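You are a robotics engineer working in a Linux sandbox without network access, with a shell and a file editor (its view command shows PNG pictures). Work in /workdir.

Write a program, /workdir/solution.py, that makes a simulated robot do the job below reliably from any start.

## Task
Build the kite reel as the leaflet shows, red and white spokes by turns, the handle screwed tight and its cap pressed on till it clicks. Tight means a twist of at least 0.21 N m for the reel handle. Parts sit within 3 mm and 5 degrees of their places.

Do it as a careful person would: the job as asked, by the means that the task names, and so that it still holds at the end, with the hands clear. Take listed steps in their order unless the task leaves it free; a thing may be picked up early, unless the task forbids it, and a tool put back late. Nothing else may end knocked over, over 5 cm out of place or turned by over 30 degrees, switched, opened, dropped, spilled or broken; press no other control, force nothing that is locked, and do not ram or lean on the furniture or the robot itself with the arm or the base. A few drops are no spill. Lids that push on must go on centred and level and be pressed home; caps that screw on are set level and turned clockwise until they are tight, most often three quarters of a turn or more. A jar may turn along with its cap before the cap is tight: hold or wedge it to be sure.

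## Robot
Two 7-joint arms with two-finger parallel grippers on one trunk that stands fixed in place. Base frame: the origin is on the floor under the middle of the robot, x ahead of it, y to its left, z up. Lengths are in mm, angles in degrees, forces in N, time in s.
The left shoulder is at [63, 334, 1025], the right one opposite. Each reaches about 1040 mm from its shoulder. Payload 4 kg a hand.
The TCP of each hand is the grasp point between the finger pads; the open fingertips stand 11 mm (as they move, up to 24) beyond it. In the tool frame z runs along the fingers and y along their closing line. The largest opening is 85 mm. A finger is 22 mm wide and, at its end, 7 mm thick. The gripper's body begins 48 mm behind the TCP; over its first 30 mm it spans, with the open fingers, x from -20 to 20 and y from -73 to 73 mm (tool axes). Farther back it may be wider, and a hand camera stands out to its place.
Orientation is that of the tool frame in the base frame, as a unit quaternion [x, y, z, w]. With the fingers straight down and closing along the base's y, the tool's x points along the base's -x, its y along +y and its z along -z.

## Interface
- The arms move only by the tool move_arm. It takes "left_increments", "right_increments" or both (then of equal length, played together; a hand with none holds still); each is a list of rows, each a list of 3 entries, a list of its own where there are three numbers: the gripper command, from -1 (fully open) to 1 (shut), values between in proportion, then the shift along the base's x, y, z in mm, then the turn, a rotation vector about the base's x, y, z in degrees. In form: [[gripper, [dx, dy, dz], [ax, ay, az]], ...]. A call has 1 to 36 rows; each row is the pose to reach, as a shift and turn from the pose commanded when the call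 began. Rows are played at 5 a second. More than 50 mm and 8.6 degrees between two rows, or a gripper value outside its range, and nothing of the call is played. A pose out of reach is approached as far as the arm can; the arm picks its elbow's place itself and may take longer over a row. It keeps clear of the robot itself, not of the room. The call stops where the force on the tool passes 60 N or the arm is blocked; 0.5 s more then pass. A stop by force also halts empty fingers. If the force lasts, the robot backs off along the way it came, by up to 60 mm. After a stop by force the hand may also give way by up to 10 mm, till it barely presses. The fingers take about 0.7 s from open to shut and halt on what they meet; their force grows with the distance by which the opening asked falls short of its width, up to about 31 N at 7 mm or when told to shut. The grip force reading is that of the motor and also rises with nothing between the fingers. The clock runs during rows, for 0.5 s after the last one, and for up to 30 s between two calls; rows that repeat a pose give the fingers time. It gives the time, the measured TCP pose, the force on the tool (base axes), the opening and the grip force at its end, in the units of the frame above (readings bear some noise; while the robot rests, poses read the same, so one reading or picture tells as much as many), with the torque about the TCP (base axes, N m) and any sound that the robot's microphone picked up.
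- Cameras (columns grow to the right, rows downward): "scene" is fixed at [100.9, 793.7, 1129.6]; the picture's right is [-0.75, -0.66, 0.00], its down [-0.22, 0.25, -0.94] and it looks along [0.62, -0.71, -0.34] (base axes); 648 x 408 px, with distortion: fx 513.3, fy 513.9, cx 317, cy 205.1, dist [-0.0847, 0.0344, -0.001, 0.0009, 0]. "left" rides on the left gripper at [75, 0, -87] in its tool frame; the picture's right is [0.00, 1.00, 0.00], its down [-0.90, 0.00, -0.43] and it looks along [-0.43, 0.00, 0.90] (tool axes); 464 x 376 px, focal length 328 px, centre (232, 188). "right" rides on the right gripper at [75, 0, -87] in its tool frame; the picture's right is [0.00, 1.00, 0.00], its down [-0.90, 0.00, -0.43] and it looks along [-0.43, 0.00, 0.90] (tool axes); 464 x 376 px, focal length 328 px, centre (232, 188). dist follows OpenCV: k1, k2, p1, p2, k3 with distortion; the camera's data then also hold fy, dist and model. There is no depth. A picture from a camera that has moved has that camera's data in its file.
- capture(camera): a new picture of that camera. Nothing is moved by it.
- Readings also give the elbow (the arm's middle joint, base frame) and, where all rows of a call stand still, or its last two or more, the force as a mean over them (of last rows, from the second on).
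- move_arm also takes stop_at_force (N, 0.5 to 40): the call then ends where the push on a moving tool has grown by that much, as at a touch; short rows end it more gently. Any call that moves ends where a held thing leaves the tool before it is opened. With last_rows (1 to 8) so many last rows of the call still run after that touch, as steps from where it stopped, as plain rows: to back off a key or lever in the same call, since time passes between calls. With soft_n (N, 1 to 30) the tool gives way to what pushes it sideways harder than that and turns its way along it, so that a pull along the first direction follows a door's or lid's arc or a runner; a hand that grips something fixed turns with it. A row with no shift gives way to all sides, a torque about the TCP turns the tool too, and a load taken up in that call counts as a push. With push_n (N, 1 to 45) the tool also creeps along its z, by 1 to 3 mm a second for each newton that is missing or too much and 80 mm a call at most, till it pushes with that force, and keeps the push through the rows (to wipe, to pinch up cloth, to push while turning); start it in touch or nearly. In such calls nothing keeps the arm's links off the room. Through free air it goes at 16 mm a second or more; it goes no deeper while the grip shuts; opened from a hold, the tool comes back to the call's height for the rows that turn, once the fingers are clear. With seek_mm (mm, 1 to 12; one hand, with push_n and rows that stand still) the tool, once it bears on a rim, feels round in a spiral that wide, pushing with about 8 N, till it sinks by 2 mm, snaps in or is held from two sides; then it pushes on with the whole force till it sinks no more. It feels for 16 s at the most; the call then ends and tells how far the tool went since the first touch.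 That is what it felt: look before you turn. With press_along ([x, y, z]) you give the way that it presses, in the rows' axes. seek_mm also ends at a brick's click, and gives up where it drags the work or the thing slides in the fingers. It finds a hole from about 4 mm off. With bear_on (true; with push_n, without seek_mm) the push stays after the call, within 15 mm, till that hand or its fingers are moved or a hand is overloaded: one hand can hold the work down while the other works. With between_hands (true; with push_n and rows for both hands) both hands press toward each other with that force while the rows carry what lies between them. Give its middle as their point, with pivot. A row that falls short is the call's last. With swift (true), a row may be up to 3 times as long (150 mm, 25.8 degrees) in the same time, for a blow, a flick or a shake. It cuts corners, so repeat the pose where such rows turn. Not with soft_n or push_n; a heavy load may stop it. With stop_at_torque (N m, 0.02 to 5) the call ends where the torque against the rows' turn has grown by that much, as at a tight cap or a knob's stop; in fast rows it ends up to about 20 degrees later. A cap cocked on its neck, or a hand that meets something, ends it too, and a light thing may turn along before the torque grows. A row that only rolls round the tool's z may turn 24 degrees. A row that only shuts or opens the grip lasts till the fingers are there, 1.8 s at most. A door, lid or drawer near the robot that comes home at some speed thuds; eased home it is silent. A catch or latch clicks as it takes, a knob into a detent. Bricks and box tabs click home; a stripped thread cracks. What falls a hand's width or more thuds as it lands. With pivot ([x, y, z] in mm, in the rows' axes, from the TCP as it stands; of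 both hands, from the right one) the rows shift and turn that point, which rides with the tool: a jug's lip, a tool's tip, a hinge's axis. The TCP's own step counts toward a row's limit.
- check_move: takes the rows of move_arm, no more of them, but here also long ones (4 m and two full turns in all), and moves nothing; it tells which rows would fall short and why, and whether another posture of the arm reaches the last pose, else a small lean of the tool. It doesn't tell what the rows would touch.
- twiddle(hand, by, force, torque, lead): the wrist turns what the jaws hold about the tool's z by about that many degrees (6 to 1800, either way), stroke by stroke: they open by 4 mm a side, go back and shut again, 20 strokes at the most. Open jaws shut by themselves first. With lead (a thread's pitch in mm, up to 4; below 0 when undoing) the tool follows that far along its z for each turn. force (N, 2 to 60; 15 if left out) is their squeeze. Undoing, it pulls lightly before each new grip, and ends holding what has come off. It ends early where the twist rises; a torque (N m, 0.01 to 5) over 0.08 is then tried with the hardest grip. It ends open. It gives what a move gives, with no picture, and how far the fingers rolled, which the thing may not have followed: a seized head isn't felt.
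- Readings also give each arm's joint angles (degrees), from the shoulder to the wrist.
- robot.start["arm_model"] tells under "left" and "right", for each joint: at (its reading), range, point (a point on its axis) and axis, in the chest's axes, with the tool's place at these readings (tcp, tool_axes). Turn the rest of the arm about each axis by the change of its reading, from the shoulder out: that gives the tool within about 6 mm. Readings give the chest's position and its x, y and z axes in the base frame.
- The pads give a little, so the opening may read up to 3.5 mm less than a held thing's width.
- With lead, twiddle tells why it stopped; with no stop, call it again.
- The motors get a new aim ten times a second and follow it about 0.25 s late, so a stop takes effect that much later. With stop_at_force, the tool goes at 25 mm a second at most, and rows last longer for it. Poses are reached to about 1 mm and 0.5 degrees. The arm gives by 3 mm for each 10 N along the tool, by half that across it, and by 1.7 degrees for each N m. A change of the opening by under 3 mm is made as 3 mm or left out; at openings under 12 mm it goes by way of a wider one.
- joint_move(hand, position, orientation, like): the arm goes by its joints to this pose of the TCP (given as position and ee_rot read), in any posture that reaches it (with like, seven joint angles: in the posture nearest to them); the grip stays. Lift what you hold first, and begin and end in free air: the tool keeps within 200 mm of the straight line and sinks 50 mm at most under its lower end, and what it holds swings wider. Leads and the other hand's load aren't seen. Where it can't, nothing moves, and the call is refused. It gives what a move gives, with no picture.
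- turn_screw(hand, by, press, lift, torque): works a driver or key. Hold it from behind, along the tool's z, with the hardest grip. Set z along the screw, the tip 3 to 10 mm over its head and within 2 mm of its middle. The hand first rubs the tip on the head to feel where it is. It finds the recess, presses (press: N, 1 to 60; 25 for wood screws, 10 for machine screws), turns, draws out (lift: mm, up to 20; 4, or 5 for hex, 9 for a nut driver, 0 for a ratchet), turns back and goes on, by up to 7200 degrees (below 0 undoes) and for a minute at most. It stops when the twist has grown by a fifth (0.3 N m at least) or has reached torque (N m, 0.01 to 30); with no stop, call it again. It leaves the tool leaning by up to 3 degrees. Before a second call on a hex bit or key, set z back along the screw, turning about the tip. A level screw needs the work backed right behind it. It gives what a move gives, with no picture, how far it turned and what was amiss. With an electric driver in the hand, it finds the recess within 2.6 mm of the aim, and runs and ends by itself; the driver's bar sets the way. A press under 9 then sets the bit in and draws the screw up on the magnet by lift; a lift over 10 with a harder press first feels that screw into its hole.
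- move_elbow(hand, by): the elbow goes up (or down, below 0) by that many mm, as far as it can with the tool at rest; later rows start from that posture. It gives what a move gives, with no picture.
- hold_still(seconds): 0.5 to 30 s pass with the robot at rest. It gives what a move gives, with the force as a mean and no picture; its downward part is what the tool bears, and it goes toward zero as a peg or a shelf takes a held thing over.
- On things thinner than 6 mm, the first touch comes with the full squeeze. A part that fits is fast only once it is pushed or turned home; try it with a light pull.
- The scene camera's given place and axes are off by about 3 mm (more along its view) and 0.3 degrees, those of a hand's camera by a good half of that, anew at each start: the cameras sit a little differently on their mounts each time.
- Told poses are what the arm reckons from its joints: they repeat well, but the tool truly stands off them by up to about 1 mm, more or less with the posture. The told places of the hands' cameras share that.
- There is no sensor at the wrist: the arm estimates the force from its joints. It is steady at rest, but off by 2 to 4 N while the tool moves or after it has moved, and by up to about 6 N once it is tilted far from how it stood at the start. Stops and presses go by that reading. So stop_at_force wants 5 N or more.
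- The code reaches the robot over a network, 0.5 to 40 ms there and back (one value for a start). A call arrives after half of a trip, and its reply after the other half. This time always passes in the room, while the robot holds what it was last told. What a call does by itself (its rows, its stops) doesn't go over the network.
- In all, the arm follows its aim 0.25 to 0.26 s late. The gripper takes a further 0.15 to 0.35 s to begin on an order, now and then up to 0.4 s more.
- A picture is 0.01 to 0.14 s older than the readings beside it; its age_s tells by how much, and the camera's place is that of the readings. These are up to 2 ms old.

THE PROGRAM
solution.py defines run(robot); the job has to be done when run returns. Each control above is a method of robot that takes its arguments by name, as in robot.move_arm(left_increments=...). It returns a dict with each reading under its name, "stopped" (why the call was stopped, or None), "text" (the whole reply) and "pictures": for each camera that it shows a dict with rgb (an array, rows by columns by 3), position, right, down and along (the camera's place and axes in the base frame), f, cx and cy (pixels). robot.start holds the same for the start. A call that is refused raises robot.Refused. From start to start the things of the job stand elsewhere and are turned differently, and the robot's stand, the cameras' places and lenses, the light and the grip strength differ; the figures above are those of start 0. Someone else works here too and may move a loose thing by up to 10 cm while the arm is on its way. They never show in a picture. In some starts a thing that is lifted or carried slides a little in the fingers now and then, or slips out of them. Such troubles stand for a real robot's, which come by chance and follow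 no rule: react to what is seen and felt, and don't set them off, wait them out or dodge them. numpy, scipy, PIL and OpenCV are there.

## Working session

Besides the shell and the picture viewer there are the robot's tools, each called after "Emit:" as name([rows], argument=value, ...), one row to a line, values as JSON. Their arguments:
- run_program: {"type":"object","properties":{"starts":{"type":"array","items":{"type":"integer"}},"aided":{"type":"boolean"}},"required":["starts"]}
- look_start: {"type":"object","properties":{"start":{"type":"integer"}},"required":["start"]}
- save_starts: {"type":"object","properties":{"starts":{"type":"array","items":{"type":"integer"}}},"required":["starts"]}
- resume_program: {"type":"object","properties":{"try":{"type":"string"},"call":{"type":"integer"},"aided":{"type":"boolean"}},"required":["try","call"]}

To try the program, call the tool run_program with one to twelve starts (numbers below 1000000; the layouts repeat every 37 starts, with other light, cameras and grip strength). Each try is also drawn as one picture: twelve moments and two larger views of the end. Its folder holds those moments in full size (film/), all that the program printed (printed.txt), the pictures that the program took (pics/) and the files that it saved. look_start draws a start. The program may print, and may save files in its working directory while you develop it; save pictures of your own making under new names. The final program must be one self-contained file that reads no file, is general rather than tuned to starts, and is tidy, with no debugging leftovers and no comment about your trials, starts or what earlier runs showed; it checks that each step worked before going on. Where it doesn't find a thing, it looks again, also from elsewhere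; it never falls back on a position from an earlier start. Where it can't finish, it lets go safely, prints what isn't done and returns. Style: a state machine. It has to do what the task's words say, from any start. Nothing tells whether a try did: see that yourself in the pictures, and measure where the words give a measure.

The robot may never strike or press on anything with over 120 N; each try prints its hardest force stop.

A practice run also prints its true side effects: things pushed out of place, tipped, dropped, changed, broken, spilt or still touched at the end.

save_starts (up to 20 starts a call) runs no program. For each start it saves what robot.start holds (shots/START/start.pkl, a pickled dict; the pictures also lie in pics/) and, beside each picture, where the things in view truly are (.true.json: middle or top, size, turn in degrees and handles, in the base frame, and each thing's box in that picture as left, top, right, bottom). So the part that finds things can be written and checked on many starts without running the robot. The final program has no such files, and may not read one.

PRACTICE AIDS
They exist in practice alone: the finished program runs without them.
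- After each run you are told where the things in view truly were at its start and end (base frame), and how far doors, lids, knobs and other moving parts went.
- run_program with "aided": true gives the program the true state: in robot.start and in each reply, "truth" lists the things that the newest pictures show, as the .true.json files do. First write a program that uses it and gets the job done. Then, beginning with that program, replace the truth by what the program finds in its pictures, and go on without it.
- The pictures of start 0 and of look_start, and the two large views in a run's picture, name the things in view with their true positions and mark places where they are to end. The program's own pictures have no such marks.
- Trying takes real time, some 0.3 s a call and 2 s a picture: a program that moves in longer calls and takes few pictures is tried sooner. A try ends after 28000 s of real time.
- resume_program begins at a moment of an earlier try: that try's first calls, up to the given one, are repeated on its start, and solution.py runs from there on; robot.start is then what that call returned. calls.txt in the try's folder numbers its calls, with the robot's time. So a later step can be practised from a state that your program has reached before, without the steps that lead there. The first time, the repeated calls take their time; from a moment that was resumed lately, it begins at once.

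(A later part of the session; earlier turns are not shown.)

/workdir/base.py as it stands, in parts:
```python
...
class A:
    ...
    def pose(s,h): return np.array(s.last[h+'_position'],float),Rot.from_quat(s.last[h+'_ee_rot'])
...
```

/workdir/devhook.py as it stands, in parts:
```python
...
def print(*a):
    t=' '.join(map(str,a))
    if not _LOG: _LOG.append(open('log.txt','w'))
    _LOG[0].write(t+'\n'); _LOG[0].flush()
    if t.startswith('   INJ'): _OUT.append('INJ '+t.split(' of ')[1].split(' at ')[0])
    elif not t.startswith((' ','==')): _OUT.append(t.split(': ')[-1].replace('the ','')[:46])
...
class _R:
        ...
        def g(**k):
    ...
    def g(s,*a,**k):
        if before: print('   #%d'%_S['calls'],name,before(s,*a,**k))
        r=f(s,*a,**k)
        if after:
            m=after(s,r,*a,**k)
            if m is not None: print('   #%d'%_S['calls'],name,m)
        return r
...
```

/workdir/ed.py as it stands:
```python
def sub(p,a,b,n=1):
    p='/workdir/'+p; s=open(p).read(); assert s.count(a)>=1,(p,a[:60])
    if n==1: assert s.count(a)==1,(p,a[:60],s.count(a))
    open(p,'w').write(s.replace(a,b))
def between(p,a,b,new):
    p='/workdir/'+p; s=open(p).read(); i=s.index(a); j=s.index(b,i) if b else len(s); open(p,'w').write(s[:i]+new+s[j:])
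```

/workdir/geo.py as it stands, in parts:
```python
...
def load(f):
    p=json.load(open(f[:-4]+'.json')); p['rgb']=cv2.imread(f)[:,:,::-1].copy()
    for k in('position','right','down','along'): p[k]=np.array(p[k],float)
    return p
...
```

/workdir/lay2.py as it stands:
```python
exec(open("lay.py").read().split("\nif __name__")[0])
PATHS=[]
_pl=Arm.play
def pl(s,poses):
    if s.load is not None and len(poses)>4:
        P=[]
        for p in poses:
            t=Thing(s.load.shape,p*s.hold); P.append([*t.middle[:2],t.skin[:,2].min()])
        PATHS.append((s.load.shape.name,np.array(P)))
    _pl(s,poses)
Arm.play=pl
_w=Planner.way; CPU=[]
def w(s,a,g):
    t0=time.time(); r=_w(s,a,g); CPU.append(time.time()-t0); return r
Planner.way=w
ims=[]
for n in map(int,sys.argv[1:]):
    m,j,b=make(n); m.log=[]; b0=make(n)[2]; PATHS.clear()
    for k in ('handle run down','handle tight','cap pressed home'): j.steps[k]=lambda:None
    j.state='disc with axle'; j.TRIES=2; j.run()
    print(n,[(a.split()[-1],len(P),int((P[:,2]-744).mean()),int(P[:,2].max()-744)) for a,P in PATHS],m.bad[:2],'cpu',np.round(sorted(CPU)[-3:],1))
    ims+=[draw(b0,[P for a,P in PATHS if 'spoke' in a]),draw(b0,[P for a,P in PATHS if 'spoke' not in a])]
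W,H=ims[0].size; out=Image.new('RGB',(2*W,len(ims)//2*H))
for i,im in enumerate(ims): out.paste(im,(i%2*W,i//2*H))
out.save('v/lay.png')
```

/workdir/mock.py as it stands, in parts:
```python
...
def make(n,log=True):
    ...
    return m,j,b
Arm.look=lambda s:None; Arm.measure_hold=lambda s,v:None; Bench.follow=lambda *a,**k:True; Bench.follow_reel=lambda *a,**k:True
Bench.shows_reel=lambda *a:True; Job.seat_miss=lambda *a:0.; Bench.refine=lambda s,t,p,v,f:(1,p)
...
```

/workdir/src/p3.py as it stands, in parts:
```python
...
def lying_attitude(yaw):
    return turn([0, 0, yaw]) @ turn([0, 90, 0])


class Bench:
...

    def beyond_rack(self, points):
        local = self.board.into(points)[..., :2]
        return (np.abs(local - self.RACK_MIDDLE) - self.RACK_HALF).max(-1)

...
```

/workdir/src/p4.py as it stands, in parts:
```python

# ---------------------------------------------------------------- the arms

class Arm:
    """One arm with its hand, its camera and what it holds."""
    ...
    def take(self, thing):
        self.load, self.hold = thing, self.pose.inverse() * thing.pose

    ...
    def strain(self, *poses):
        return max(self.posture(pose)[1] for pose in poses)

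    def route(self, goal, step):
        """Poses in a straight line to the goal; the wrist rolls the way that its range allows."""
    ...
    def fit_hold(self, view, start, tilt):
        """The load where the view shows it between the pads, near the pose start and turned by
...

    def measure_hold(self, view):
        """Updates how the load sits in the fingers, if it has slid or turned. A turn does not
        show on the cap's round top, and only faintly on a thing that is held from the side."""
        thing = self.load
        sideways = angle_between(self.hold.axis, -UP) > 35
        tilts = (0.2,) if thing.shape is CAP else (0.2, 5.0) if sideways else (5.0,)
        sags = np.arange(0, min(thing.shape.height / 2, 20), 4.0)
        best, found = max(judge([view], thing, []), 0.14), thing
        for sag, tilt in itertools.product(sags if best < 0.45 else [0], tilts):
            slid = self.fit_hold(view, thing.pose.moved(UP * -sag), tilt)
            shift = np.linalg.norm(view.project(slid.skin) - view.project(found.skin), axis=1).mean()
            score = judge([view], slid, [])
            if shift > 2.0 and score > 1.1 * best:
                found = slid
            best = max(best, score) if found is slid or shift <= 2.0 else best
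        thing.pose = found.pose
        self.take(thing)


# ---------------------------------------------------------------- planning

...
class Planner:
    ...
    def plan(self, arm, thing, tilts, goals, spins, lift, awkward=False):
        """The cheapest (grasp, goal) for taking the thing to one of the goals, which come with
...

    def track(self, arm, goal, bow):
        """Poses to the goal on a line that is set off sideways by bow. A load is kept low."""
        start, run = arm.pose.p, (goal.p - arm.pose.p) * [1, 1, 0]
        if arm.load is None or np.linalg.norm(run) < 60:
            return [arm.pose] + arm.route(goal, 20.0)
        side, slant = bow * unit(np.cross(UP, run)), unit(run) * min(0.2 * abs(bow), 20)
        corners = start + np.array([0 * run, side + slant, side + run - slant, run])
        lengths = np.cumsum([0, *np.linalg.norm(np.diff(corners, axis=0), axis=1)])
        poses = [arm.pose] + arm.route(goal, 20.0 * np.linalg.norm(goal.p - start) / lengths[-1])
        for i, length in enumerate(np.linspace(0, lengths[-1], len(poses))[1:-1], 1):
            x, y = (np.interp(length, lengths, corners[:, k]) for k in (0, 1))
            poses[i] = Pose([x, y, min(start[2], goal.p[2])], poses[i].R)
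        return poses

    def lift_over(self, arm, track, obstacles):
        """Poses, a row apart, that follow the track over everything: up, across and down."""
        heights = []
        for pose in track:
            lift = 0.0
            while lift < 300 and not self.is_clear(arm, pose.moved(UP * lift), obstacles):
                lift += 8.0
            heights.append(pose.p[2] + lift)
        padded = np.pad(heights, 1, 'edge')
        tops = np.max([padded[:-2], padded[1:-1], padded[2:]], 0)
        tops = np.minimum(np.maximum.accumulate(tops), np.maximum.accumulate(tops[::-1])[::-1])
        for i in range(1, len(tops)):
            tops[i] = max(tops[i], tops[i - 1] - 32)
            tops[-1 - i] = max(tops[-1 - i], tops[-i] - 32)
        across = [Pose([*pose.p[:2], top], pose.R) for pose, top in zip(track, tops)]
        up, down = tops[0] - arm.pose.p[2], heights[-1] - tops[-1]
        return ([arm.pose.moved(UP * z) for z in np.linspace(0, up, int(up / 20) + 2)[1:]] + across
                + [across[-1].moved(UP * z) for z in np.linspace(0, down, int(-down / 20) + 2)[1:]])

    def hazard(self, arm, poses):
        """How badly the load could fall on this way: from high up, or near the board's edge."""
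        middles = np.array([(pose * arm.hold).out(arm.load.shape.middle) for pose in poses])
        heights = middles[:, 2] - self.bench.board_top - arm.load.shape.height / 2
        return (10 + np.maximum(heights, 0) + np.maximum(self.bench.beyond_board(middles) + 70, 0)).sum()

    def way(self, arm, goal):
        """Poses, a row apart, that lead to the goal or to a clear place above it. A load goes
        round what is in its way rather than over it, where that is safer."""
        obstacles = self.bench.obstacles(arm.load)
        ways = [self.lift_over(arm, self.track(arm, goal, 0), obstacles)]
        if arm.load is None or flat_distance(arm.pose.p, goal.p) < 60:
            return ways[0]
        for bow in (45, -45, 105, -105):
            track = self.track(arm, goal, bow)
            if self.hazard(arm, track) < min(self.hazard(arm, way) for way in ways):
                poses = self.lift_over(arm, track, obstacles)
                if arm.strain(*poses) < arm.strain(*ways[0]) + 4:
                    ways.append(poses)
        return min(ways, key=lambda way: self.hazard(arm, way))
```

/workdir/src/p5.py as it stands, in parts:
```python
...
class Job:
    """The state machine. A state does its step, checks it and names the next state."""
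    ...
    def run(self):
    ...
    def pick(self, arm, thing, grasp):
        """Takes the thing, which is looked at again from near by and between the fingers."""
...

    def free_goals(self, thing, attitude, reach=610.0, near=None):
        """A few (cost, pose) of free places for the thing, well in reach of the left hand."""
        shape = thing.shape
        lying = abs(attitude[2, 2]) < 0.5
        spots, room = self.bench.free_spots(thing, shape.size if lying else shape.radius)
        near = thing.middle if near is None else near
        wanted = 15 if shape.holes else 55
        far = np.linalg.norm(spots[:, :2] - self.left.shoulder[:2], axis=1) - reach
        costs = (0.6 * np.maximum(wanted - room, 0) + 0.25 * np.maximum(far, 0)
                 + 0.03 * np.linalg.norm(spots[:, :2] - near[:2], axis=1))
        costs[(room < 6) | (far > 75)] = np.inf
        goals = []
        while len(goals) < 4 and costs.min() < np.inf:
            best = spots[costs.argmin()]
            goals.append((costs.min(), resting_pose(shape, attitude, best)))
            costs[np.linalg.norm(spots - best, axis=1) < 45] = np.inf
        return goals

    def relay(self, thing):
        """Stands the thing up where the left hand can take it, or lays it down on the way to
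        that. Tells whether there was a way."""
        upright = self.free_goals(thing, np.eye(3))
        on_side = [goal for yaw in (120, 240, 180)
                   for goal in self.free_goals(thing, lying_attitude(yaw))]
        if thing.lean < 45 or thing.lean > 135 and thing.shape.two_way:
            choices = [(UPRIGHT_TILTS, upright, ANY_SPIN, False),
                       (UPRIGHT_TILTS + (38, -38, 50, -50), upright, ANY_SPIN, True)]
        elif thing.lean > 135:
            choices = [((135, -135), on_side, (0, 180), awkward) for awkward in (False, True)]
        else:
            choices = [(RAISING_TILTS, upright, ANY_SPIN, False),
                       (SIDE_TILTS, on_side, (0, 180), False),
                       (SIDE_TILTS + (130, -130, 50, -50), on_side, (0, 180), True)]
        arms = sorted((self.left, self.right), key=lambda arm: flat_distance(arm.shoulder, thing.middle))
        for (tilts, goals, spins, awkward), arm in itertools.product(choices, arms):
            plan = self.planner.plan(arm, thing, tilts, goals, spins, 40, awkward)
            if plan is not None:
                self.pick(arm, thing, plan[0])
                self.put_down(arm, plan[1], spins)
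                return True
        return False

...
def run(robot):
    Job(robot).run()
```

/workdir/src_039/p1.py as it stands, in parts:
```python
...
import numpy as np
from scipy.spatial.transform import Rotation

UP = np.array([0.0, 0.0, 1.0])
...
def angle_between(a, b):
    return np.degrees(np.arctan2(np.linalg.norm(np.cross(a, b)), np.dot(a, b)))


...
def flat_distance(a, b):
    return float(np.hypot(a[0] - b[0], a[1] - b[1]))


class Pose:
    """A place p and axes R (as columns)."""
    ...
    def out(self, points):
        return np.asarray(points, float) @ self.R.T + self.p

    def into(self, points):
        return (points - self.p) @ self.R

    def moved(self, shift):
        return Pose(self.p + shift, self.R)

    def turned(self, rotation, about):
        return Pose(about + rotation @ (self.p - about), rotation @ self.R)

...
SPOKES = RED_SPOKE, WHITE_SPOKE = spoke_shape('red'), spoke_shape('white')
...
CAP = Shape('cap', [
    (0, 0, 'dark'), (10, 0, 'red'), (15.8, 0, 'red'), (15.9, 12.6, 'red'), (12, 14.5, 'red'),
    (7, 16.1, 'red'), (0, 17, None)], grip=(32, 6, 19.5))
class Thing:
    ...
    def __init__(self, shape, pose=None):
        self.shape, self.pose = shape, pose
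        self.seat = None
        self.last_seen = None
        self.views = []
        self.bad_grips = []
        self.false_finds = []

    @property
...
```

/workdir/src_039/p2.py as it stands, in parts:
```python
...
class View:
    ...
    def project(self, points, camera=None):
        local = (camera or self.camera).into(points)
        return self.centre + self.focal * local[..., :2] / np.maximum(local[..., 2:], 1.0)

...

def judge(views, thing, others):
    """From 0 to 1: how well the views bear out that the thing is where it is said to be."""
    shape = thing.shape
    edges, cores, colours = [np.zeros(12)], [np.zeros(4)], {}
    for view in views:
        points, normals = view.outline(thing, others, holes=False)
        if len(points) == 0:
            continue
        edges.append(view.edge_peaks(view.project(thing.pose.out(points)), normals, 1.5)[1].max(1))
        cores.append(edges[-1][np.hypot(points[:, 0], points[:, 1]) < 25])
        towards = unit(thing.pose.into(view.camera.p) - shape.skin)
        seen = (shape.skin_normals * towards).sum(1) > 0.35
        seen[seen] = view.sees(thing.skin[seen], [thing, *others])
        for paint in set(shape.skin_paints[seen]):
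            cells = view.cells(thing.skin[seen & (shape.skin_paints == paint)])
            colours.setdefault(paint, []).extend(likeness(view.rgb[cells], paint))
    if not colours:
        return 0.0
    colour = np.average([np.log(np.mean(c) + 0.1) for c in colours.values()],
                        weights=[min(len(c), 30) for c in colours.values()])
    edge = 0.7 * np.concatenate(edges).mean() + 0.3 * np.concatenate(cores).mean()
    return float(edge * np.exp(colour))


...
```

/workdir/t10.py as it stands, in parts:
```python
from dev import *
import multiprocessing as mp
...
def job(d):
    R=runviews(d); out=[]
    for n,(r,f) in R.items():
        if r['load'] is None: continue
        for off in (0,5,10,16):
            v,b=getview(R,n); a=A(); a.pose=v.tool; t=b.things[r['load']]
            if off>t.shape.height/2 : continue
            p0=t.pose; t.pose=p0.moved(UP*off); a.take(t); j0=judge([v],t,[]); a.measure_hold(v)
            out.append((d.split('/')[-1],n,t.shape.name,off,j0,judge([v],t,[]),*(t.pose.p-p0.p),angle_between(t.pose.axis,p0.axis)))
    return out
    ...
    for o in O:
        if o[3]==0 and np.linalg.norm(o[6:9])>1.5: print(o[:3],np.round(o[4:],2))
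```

View /workdir/v/a.png

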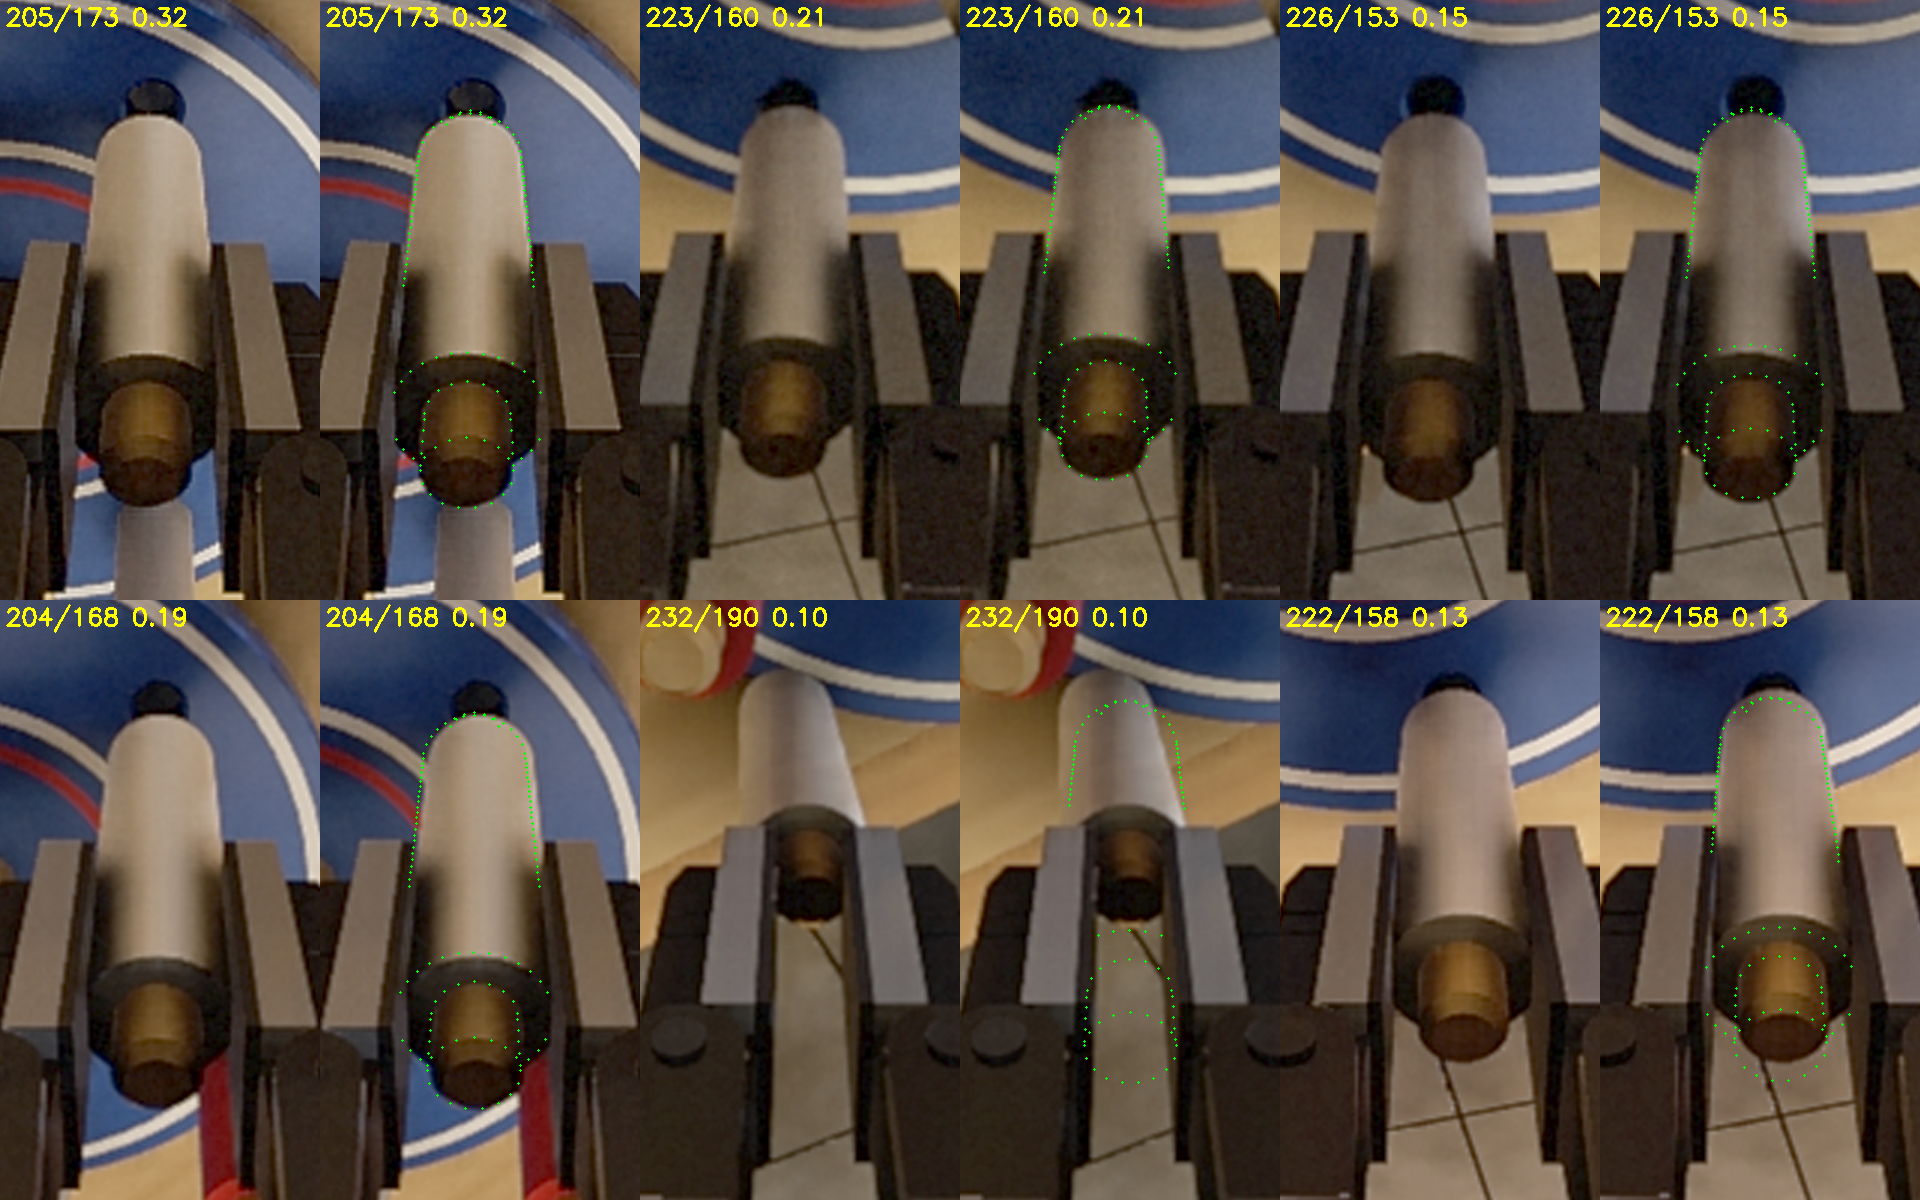

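```bash
cd /workdir && python3 - <<'E'
from ed import *
sub('src/p2.py','''def judge(views, thing, others):
    """From 0 to 1: how well the views bear out that the thing is where it is said to be."""''','''def judge(views, thing, others, by_colour=1.0):
    """From 0 to 1: how well the views bear out that the thing is where it is said to be."""''')
sub('src/p2.py',"np.exp(colour))","np.exp(by_colour * colour))")
sub('src/p4.py',"max(judge([view], thing, []), 0.14), thing","max(judge([view], thing, [], BC), 0.14), thing")
sub('src/p4.py',"score = judge([view], slid, [])","score = judge([view], slid, [], BC)")
sub('src/p4.py',"sags if best < 0.45 else [0]","sags if best < TH else [0]")
sub('src/p4.py',"score > 1.1 * best:","score > (FA if sag else 1.1) * best:")
s=open('t10.py').read().replace("from dev import *","import dev\nfrom dev import *\ndev.BC,dev.TH,dev.FA=map(float,sys.argv[1:4])").replace("if off>t.shape.height/2 : continue","if off>t.shape.height/2 or off==16 or (off and 'spoke' not in t.shape.name): continue")
s=s.replace("if o[3]==0 and np.linalg.norm(o[6:9])>1.5","if o[3]==0 and (np.linalg.norm(o[6:9])>2.5 or o[9]>2)")
open('t10.py','w').write(s)
E
python3 t10.py 0 0.55 1.15
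```

```text
ball bearing 0 21 j0 med 0.63 min 0.22 err>2: 2 >4: 0
brass collar 0 21 j0 med 0.35 min 0.08 err>2: 1 >4: 0
cap 0 29 j0 med 0.59 min 0.21 err>2: 0 >4: 0
disc with axle 0 4 j0 med 0.79 min 0.79 err>2: 0 >4: 0
drilled disc 0 22 j0 med 0.68 min 0.51 err>2: 0 >4: 0
handle 0 55 j0 med 0.39 min 0.17 err>2: 4 >4: 2
hub 0 28 j0 med 0.55 min 0.28 err>2: 2 >4: 1
red spoke 0 72 j0 med 0.37 min 0.21 err>2: 2 >4: 1
red spoke 5 72 j0 med 0.24 min 0.08 err>2: 5 >4: 3
red spoke 10 72 j0 med 0.20 min 0.07 err>2: 7 >4: 3
white spoke 0 70 j0 med 0.26 min 0.06 err>2: 7 >4: 3
white spoke 5 70 j0 med 0.14 min 0.05 err>2: 26 >4: 12
white spoke 10 70 j0 med 0.14 min 0.05 err>2: 26 >4: 15
('036_start205', 235, 'brass collar') [ 0.08  0.47 -0.01  0.49 -3.93  4.3 ]
('036_start207', 129, 'red spoke') [ 0.23  0.36  0.15 -0.05 -2.7   0.22]
('036_start208', 274, 'handle') [ 0.17  0.71  4.72 -7.37  0.24  3.93]
('039_start225', 327, 'handle') [ 0.19  0.55  0.01 -0.36 -4.    0.21]
('039_start226', 307, 'handle') [ 0.43  0.6  -1.27  2.71 -0.24  0.26]
('039_start227', 53, 'hub') [ 0.28  0.7   1.7  -0.68  5.62  0.48]
('039_start227', 73, 'red spoke') [ 0.41  0.63  1.5  -1.2   3.99  0.64]
('039_start230', 216, 'ball bearing') [ 0.22  0.72  1.61 -0.91 -1.72  2.43]
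('039_start231', 70, 'hub') [ 0.54  0.71  0.06 -3.16  0.55  0.83]
('039_start232', 190, 'white spoke') [ 0.1   0.31  7.35 -1.13 -0.31  4.4 ]
('039_start232', 192, 'white spoke') [ 0.09  0.12 -5.26  3.11  0.25  4.13]
('039_start232', 194, 'white spoke') [ 0.08  0.14 -2.4   2.08  0.06  2.67]
('039_start232', 200, 'white spoke') [ 0.11  0.14 -2.9   2.54  0.1   2.01]
('039_start232', 213, 'white spoke') [ 0.06  0.13  3.6  -3.2  -2.77  3.01]
```

```bash
cd /workdir && python3 - <<'E'
from ed import *
sub('src/p2.py','by_colour=1.0):','by_colour=True):')
between('src/p4.py',"    def measure_hold(self","\n\n# ------",'''    def measure_hold(self, view):
        """Updates how the load sits in the fingers, if it has slid or turned. A turn does not
        show on the cap's round top, and only faintly on a thing that is held from the side.
        Colours are not heeded, as the fingers shade the load."""
        thing = found = self.load
        sideways = angle_between(self.hold.axis, -UP) > 35
        tilts = (0.2,) if thing.shape is CAP else (0.2, 5.0) if sideways else (5.0,)
        best = max(judge([view], thing, [], by_colour=False), 0.14)
        sags = np.arange(0, min(thing.shape.height / 2, 20), 4.0) if best < 0.55 else [0]
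        for sag, tilt in itertools.product(sags, tilts):
            slid = self.fit_hold(view, thing.pose.moved(UP * -sag), tilt)
            shift = np.linalg.norm(view.project(slid.skin) - view.project(found.skin), axis=1).mean()
            score = judge([view], slid, [], by_colour=False)
            if shift < 2.0:
                best = max(best, score)
            elif score > (1.15 if sag else 1.1) * best:
                best, found = score, slid
        thing.pose = found.pose
        self.take(thing)
''')
between('src/p4.py',"    def track(self","    def lift_over",'''    def hazards(self, middles, shape):
        """How badly a load could fall from these places: from high up, or near an edge."""
        heights = middles[:, 2] - self.bench.board_top - shape.height / 2
        return 10 + np.maximum(heights, 0) + self.bench.exposure(middles)

    def safest_line(self, arm, ends, obstacles):
        """Points between these ends for the load's middle, where a fall would do least harm."""
        shape, bench = arm.load.shape, self.bench
        xs, ys = (np.arange(ends[:, k].min() - 110, ends[:, k].max() + 110, 10.0) for k in (0, 1))
        spots = np.concatenate([ends, np.stack(np.meshgrid(xs, ys, [0]), -1).reshape(-1, 3)])
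        spread = shape.radius if arm.load.lean < 15 else shape.size
        beneath = KDTree(obstacles[:, :2]).query_ball_point(spots[:, :2], spread + 17)
        spots[:, 2] = [obstacles[near, 2].max(initial=bench.board_top) for near in beneath]
        spots[:, 2] = np.maximum(spots[:, 2] + 12 + shape.height / 2, ends[:, 2].min())
        far = np.linalg.norm(spots[:, :2] - arm.shoulder[:2], axis=1)
        costs = self.hazards(spots, shape) + 5 * np.maximum(far - max(*far[:2], 650), 0)
        links = KDTree(spots[:, :2]).query_pairs(23, output_type='ndarray').T
        lengths = np.linalg.norm(np.subtract(*spots[links, :2]), axis=1) + 0.1
        graph = csr_matrix((lengths * costs[links].mean(0), links), (len(spots), len(spots)))
        onward, line = dijkstra(graph, False, 1, return_predecessors=True)[1], [0]
        while line[-1] != 1:
            line.append(onward[line[-1]])
        return spots[line, :2]

    def low_track(self, arm, goal, obstacles):
        """Poses that take the load to the goal on the safest line, keeping it low."""
        middle = arm.hold.out(arm.load.shape.middle)
        line = self.safest_line(arm, np.array([arm.pose.out(middle), goal.out(middle)]), obstacles)
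        lengths = np.cumsum([0, *np.linalg.norm(np.diff(line, axis=0), axis=1)])
        poses = [arm.pose] + arm.route(goal, 20.0 * np.linalg.norm(goal.p - arm.pose.p) / lengths[-1])
        for i, length in enumerate(np.linspace(0, lengths[-1], len(poses))[1:-1], 1):
            x, y = [np.interp(length, lengths, line[:, k]) for k in (0, 1)] - (poses[i].R @ middle)[:2]
            poses[i] = Pose([x, y, min(arm.pose.p[2], goal.p[2])], poses[i].R)
        return poses

''')
between('src/p4.py',"    def hazard(self",None,'''    def way(self, arm, goal):
        """Poses, a row apart, that lead to the goal or to a clear place above it. A load goes
        round what is in its way rather than over it, where that is safer."""
        obstacles = self.bench.obstacles(arm.load)
        straight = self.lift_over(arm, [arm.pose] + arm.route(goal, 20.0), obstacles)
        if arm.load is None or flat_distance(arm.pose.p, goal.p) < 60:
            return straight
        low = self.lift_over(arm, self.low_track(arm, goal, obstacles), obstacles)
        return low if arm.strain(*low) < arm.strain(*straight) + 6 else straight
''')
sub('src/p1.py',"from scipy.spatial.transform import Rotation","from scipy.sparse import csr_matrix\nfrom scipy.sparse.csgraph import dijkstra\nfrom scipy.spatial import KDTree\nfrom scipy.spatial.transform import Rotation")
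sub('src/p3.py',"    def beyond_rack(self, points):",'''    def exposure(self, points):
        """How far the points lie off the middle stretch of the board, from which a thing is
        least likely to roll out of reach or off the table."""
        local = np.abs(self.board.into(points)[..., :2])
        return np.maximum(local - self.BOARD_HALF + [150, 70], 0).sum(-1)

    def beyond_rack(self, points):''')
sub('src/p5.py',"""                 + 0.03 * np.linalg.norm(spots[:, :2] - near[:2], axis=1))""","""                 + 0.03 * np.linalg.norm(spots[:, :2] - thing.middle[:2], axis=1)
                 + (0.4 if lying or shape in SPOKES else 0.15) * self.bench.exposure(spots))""")
sub('src/p5.py',"        near = thing.middle if near is None else near\n","")
sub('src/p5.py',"def free_goals(self, thing, attitude, reach=610.0, near=None):","def free_goals(self, thing, attitude):")
sub('src/p5.py',"axis=1) - reach\n","axis=1) - 610\n")
E
grep -n "free_goals(" src/p5.py; sed -i 's/lambda \*a,\*\*k:True/lambda *a,**k:True/' mock.py; python3 lay2.py 2 5 10
```

```text
397:            for _, goal in self.free_goals(thing, attitude):
410:    def free_goals(self, thing, attitude):
431:        upright = self.free_goals(thing, np.eye(3))
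433:                   for goal in self.free_goals(thing, lying_attitude(yaw))]
614:            plan = self.planner.plan(arm, base, UPRIGHT_TILTS, self.free_goals(base, base.pose.R),
619:        self.put_down(arm, self.free_goals(base, base.pose.R)[0][1], [0])
the kite reel is built
2 [('hub', 15, 69, 152), ('spoke', 19, 34, 56), ('spoke', 16, 25, 32), ('spoke', 26, 30, 56), ('spoke', 15, 52, 96), ('spoke', 18, 25, 32), ('spoke', 27, 46, 104), ('disc', 16, 110, 152), ('bearing', 21, 69, 152), ('collar', 25, 60, 152), ('handle', 26, 16, 22), ('handle', 13, 100, 152), ('cap', 22, 16, 16), ('cap', 14, 152, 243)] [] cpu [0.4 0.5 0.6]
the kite reel is built
5 [('hub', 19, 57, 152), ('spoke', 19, 27, 32), ('spoke', 16, 25, 32), ('spoke', 26, 30, 56), ('spoke', 15, 53, 96), ('spoke', 18, 25, 32), ('spoke', 27, 44, 96), ('disc', 16, 111, 152), ('bearing', 23, 66, 152), ('collar', 24, 64, 152), ('handle', 20, 18, 24), ('handle', 13, 100, 152), ('cap', 24, 16, 20), ('cap', 14, 147, 243)] [] cpu [0.5 0.5 0.6]
the kite reel is built
10 [('hub', 15, 71, 152), ('spoke', 19, 35, 56), ('spoke', 16, 25, 32), ('spoke', 26, 29, 56), ('spoke', 14, 51, 96), ('spoke', 18, 25, 32), ('spoke', 27, 44, 96), ('disc', 16, 105, 151), ('bearing', 22, 68, 152), ('collar', 24, 61, 152), ('handle', 25, 19, 24), ('handle', 13, 97, 152), ('cap', 25, 15, 19), ('cap', 14, 147, 243)] [] cpu [0.5 0.5 0.6]
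```

View /workdir/v/lay.png

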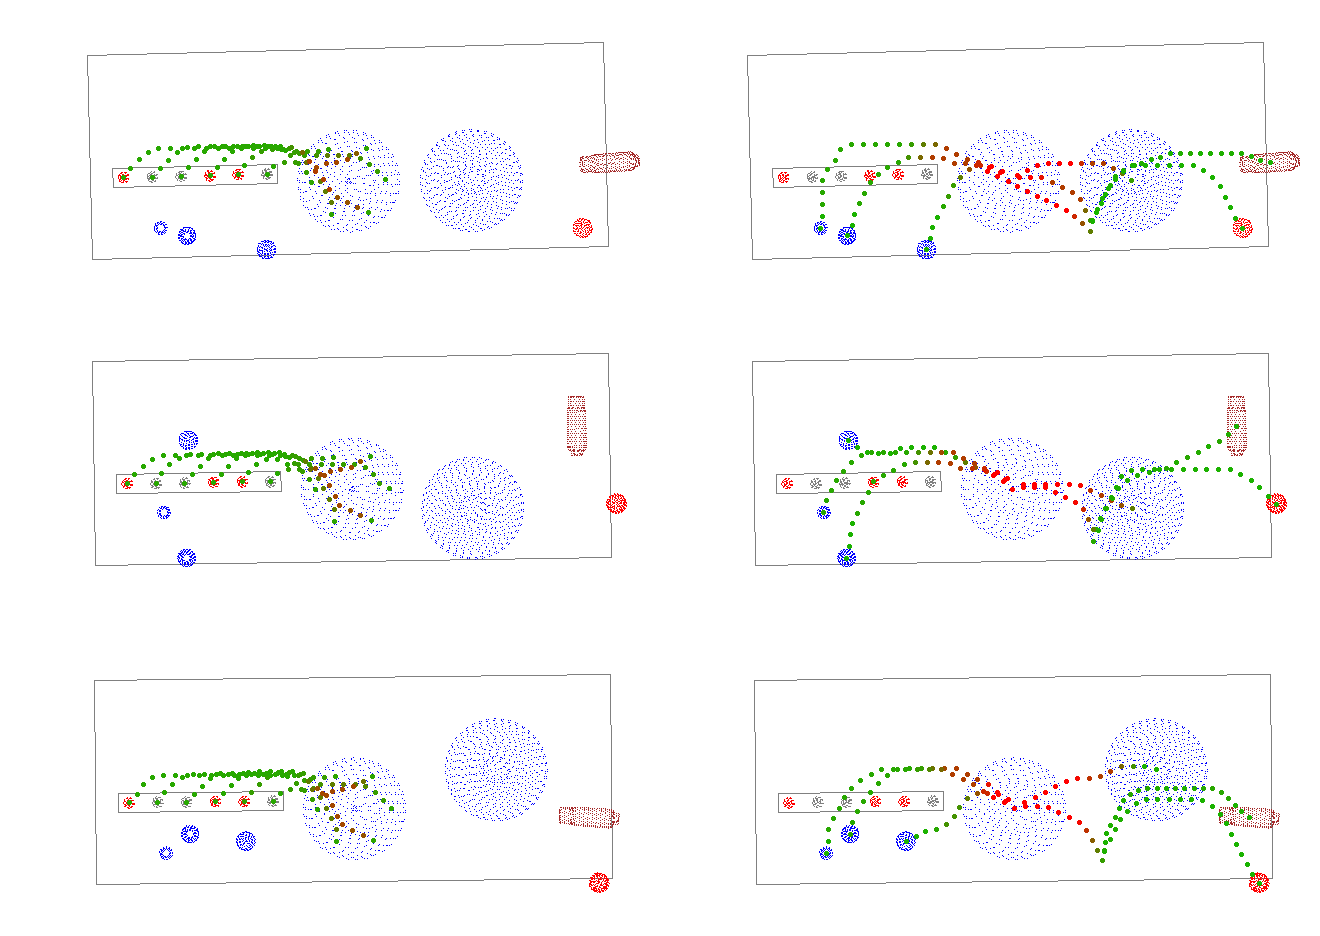

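```bash
cd /workdir && python3 - <<'E'
from ed import *
between('src/p4.py',"    def hazards(self","    def safest_line","")
sub('src/p4.py',"""        spots[:, 2] = [obstacles[near, 2].max(initial=bench.board_top) for near in beneath]
        spots[:, 2] = np.maximum(spots[:, 2] + 12 + shape.height / 2, ends[:, 2].min())
        far = np.linalg.norm(spots[:, :2] - arm.shoulder[:2], axis=1)
        costs = self.hazards(spots, shape) + 5 * np.maximum(far - max(*far[:2], 650), 0)
""","""        tops = np.array([obstacles[near, 2].max(initial=0) for near in beneath])
        far = np.linalg.norm(spots[:, :2] - arm.shoulder[:2], axis=1)
        costs = (45 + self.bench.exposure(spots) + 5 * np.maximum(tops - self.bench.board_top - 16, 0)
                 + 5 * np.maximum(far - max(*far[:2], 660), 0))
""")
sub('src/p4.py',"        shape, bench = arm.load.shape, self.bench\n","        shape = arm.load.shape\n")
sub('src/p4.py','''"""Points between these ends for the load's middle, where a fall would do least harm."""''','''"""A line between these ends for the load's middle on which a fall would do little harm:
        away from the board's edges, and round tall things rather than over them."""''')
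E
python3 lay2.py 2 6 14
```

```text
the kite reel is built
2 [('hub', 16, 67, 152), ('spoke', 19, 34, 56), ('spoke', 15, 25, 32), ('spoke', 25, 28, 48), ('spoke', 15, 27, 32), ('spoke', 16, 25, 32), ('spoke', 26, 30, 40), ('disc', 16, 106, 152), ('bearing', 21, 70, 152), ('collar', 23, 65, 152), ('handle', 26, 16, 22), ('handle', 14, 96, 152), ('cap', 22, 16, 16), ('cap', 14, 152, 243)] [] cpu [0.4 0.6 0.6]
handle set on: the handle could not be brought into reach
handle set on: the handle could not be brought into reach
not done: handle set on, handle run down, handle tight, cap set on, cap pressed home
6 [('axle', 6, 8, 8), ('hub', 11, 87, 152), ('spoke', 18, 32, 48), ('spoke', 15, 25, 32), ('spoke', 25, 29, 40), ('spoke', 15, 31, 40), ('spoke', 16, 25, 32), ('spoke', 26, 29, 48), ('disc', 16, 108, 152), ('bearing', 19, 74, 152), ('collar', 22, 67, 152), ('handle', 22, 16, 16)] [] cpu [0.6 0.6 0.6]
the kite reel is built
14 [('hub', 30, 42, 151), ('spoke', 19, 32, 48), ('spoke', 15, 25, 32), ('spoke', 25, 28, 48), ('spoke', 15, 29, 40), ('spoke', 16, 25, 32), ('spoke', 26, 27, 40), ('disc', 16, 99, 152), ('bearing', 20, 74, 152), ('collar', 20, 71, 152), ('handle', 24, 19, 24), ('handle', 13, 100, 152), ('cap', 21, 17, 24), ('cap', 14, 152, 243)] [] cpu [0.6 0.6 0.6]
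```

View /workdir/v/lay.png

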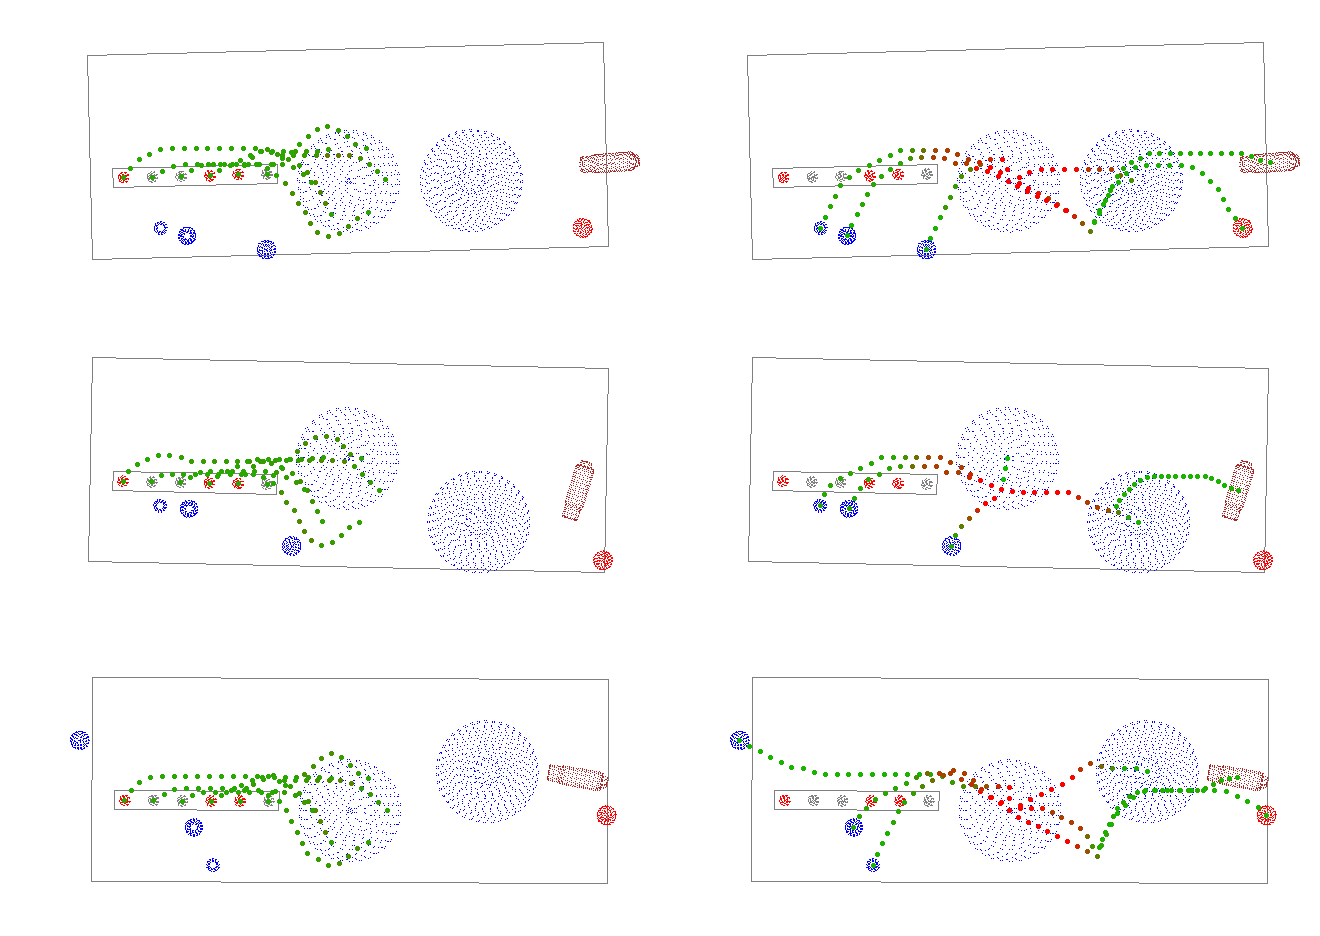

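```bash
cd /workdir && cat > t12.py <<'E'
exec(open('mock.py').read().split("if __name__")[0])
_fg=Job.free_goals
def fg(s,t,a):
    r=_fg(s,t,a)
    if abs(a[2,2])>.5: print('  free',t.shape.name,[(round(c,1),g.p[:2].round().tolist(),round(flat_distance(g.p,s.left.shoulder))) for c,g in r])
    return r
Job.free_goals=fg
_pd=Job.put_down
def pd(s,arm,g,*a):
    t=arm.load; _pd(s,arm,g,*a); print('put',arm.side,t.shape.name,t.pose.p,t.lean,'reel',s.bench.base.pose.p,flat_distance(s.bench.base.pose.p,s.left.shoulder))
Job.put_down=pd
for n in map(int,sys.argv[1:]):
    m,j,b=make(n); m.log=[]
    for k in ('handle run down','handle tight','cap pressed home'): j.steps[k]=lambda:None
    j.state='disc with axle'; j.TRIES=1; j.run()
E
python3 t12.py 6
```

```text
  free disc with axle [(np.float64(6.5), [643.0, 130.0], 616), (np.float64(10.4), [630.0, 82.0], 622), (np.float64(13.3), [691.0, 129.0], 662), (np.float64(15.4), [678.0, 81.0], 666)]
  free disc with axle [(np.float64(6.5), [643.0, 130.0], 616), (np.float64(10.4), [630.0, 82.0], 622), (np.float64(13.3), [691.0, 129.0], 662), (np.float64(15.4), [678.0, 81.0], 666)]
put left disc with axle [643.4 130.2 744. ] 6.754887954745767e-15 reel [643.4 130.2 744. ] 616.4080719360057
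not done: disc with axle, hub, red spoke 1, red spoke 2, red spoke 3, white spoke 1, white spoke 2, white spoke 3, all spokes checked, drilled disc, ball bearing, brass collar, handle set on, handle run down, handle tight, cap set on, cap pressed home
```

```bash
cd /workdir && sed -i 's/j.TRIES=1/j.TRIES=2/' t12.py && python3 t12.py 6 | tail -12 | cut -c1-220
```

```text
  free handle [(np.float64(17.2), [568.0, -12.0], 614), (np.float64(20.7), [616.0, -25.0], 661), (np.float64(23.0), [543.0, -60.0], 623), (np.float64(25.8), [562.0, 264.0], 505)]
put right handle [ 640.15 -104.13  759.9 ] 89.99999999999999 reel [643.4 130.2 744. ] 616.4080719360057
  free handle [(np.float64(17.2), [568.0, -12.0], 614), (np.float64(20.7), [616.0, -25.0], 661), (np.float64(23.0), [543.0, -60.0], 623), (np.float64(25.8), [562.0, 264.0], 505)]
put right handle [ 640.15 -104.13  759.9 ] 89.99999999999999 reel [643.4 130.2 744. ] 616.4080719360057
  free handle [(np.float64(17.2), [568.0, -12.0], 614), (np.float64(20.7), [616.0, -25.0], 661), (np.float64(23.0), [543.0, -60.0], 623), (np.float64(25.8), [562.0, 264.0], 505)]
put right handle [ 640.15 -104.13  759.9 ] 89.99999999999999 reel [643.4 130.2 744. ] 616.4080719360057
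  free handle [(np.float64(17.2), [568.0, -12.0], 614), (np.float64(20.7), [616.0, -25.0], 661), (np.float64(23.0), [543.0, -60.0], 623), (np.float64(25.8), [562.0, 264.0], 505)]
put right handle [ 640.15 -104.13  759.9 ] 89.99999999999999 reel [643.4 130.2 744. ] 616.4080719360057
  free handle [(np.float64(17.2), [568.0, -12.0], 614), (np.float64(20.7), [616.0, -25.0], 661), (np.float64(23.0), [543.0, -60.0], 623), (np.float64(25.8), [562.0, 264.0], 505)]
put right handle [ 640.15 -104.13  759.9 ] 89.99999999999999 reel [643.4 130.2 744. ] 616.4080719360057
handle set on: the handle could not be brought into reach
not done: handle set on, handle run down, handle tight, cap set on, cap pressed home
```

```bash
cd /workdir && python3 - <<'E'
from ed import *
sub('src/p5.py',"(0.4 if lying or shape in SPOKES else 0.15)","(0.4 if shape in SPOKES else 0.1)")
sub('src/p5.py',"""        upright = self.free_goals(thing, np.eye(3))
        on_side = [goal for yaw in (120, 240, 180)
                   for goal in self.free_goals(thing, lying_attitude(yaw))]
""","""        def new_goals(*attitudes):
            goals = [goal for attitude in attitudes for goal in self.free_goals(thing, attitude)]
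            return [(cost, goal) for cost, goal in goals if all(
                flat_distance(goal.p, pose.p) > 30 or angle_between(goal.axis, pose.axis) > 25
                for pose in thing.dead_ends)]

        thing.dead_ends.append(thing.pose)
        upright, on_side = new_goals(np.eye(3)), new_goals(*map(lying_attitude, (120, 240, 180)))
""")
sub('src/p1.py',"        self.bad_grips = []\n","        self.bad_grips = []\n        self.dead_ends = []\n")
sub('src/p5.py',"""            if plan is not None:
                self.pick(arm, thing, plan[0])
                return
            if not self.relay""","""            if plan is not None:
                thing.dead_ends.clear()
                self.pick(arm, thing, plan[0])
                return
            if not self.relay""")
sub('src/p5.py','''        """Stands the thing up where the left hand can take it, or lays it down on the way to
        that. Tells whether there was a way."""''','''        """Stands the thing up where the left hand can take it, or lays it down on the way to
        that, but never as it has lain before. Tells whether there was a way."""''')
E
(python3 mock.py $(seq 0 18) > m1.txt 2>&1 & python3 mock.py $(seq 19 36) > m2.txt 2>&1; wait); cat m1.txt m2.txt | grep -v "is built" | sed 's/\[[^]]*\]//2g' | cut -c1-170
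```

```text
0 t=399 cpu=14 [633. 148. 744.] r:handle(28) r> rhold100 l:cap(12)
1 t=464 cpu=15 [638. 118. 744.] l:disc(12) r:handle(0) r> r:handle(28) r> rhold98 r:cap(0) r>
2 t=436 cpu=14 [638. 119. 744.] l:disc(12) r:handle(14) r> rhold98 r:cap(0) r>
3 t=444 cpu=13 [638. 120. 744.] l:disc(25) r:handle(28) r> rhold98 r:cap(0) r>
4 t=395 cpu=13 [647. 115. 744.] l:hub(12) l:disc(25) r:handle(28) r> rhold98 l:cap(12)
5 t=444 cpu=14 [645. 113. 744.] l:disc(12) r:handle(28) r> rhold98 r:cap(15) r>
6 t=482 cpu=16 [631. 118. 744.] l:BASE(0) r:handle(0) r> r:handle(28) r> rhold99 r:cap(0) r>
7 t=393 cpu=11 [638. 120. 744.] r:handle(28) r> rhold98 l:cap(25)
8 t=453 cpu=13 [638. 120. 744.] l:disc(12) r:handle(0) r> r:handle(28) r> rhold98 l:cap(12)
9 t=465 cpu=16 [630. 116. 744.] l:hub(28) r:handle(28) r> rhold98 r:cap(0) r>
10 t=440 cpu=13 [632. 109. 744.] l:disc(25) r:handle(28) r> rhold98 r:cap(24) r>
11 t=438 cpu=14 [639. 114. 744.] r:disc(0) r> r:handle(28) r> rhold98 l:cap(12)
12 t=439 cpu=14 [638.  70. 744.] l:spoke(12) l:disc(12) r:handle(28) r> rhold95 r:cap(0) r>
13 t=461 cpu=15 [633. 112. 744.] l:handle(40) rhold98 r:cap(0) r>
14 t=436 cpu=15 [629. 117. 744.] l:hub(12) l:disc(12) r:handle(28) r> rhold99 r:cap(0) r>
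15 t=395 cpu=13 [683. 228. 744.] l:hub(12) r:handle(28) r> rhold92 l:cap(12)
16 t=393 cpu=13 [638. 170. 744.] r:handle(28) r> rhold101 l:cap(25)
17 t=461 cpu=15 [638. 120. 744.] l:disc(12) r:handle(0) r> r:handle(28) r> rhold98 r:cap(0) r>
18 t=418 cpu=12 [638.  70. 744.] l:spoke(12) l:disc(12) r:handle(40) r> rhold95 l:cap(12)
19 t=435 cpu=15 [644. 121. 744.] l:disc(25) r:handle(28) r> rhold98 r:cap(0) r>
20 t=391 cpu=13 [638. 130. 744.] l:disc(25) r:handle(28) r> rhold99 l:cap(12)
21 t=392 cpu=13 [643. 163. 744.] l:hub(12) l:handle(28) rhold101 l:cap(12)
22 t=452 cpu=14 [658. 142. 744.] l:BASE(0) l:disc(12) r:handle(28) r> rhold99 r:cap(0) r>
23 t=396 cpu=14 [651. 222. 744.] l:disc(12) r:handle(28) r> rhold93 l:cap(12)
24 t=443 cpu=14 [636.  63. 744.] l:spoke(12) l:disc(12) r:handle(28) r> rhold95 r:cap(0) r>
25 t=449 cpu=14 [647. 171. 744.] l:BASE(0) l:hub(12) r:handle(0) r> r:handle(28) r> rhold101 l:cap(25)
26 t=438 cpu=14 [638.  70. 744.] l:disc(12) r:handle(28) r> rhold95 r:cap(0) r>
27 t=392 cpu=13 [636. 114. 744.] l:disc(12) r:handle(28) r> rhold98 l:cap(25)
28 t=462 cpu=19 [596.  44. 744.] l:BASE(0) l:disc(12) r:handle(28) r> rhold105 r:cap(12) r>
29 t=438 cpu=14 [638. 120. 744.] l:disc(12) r:handle(28) r> rhold98 r:cap(0) r>
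30 t=442 cpu=13 [634. 130. 744.] l:BASE(12) l:disc(12) r:handle(28) r> rhold99 l:cap(12)
31 t=456 cpu=15 [637. 122. 744.] r:handle(0) r> r:handle(28) r> rhold98 r:cap(0) r>
32 t=470 cpu=16 [638. 120. 744.] l:disc(12) r:handle(20) r> r:handle(28) r> rhold98 r:cap(0) r>
33 t=453 cpu=16 [631. 122. 744.] l:BASE(12) l:disc(12) r:handle(28) r> rhold99 r:cap(0) r>
34 t=420 cpu=13 [638. 120. 744.] l:disc(12) r:handle(28) r> rhold98 l:cap(12)
35 t=444 cpu=18 [634. 130. 744.] l:BASE(0) l:disc(12) r:handle(28) r> rhold99 r:cap(0) r>
36 t=423 cpu=14 [638. 120. 744.] l:disc(12) r:handle(28) r> rhold98 r:cap(0) r>
```

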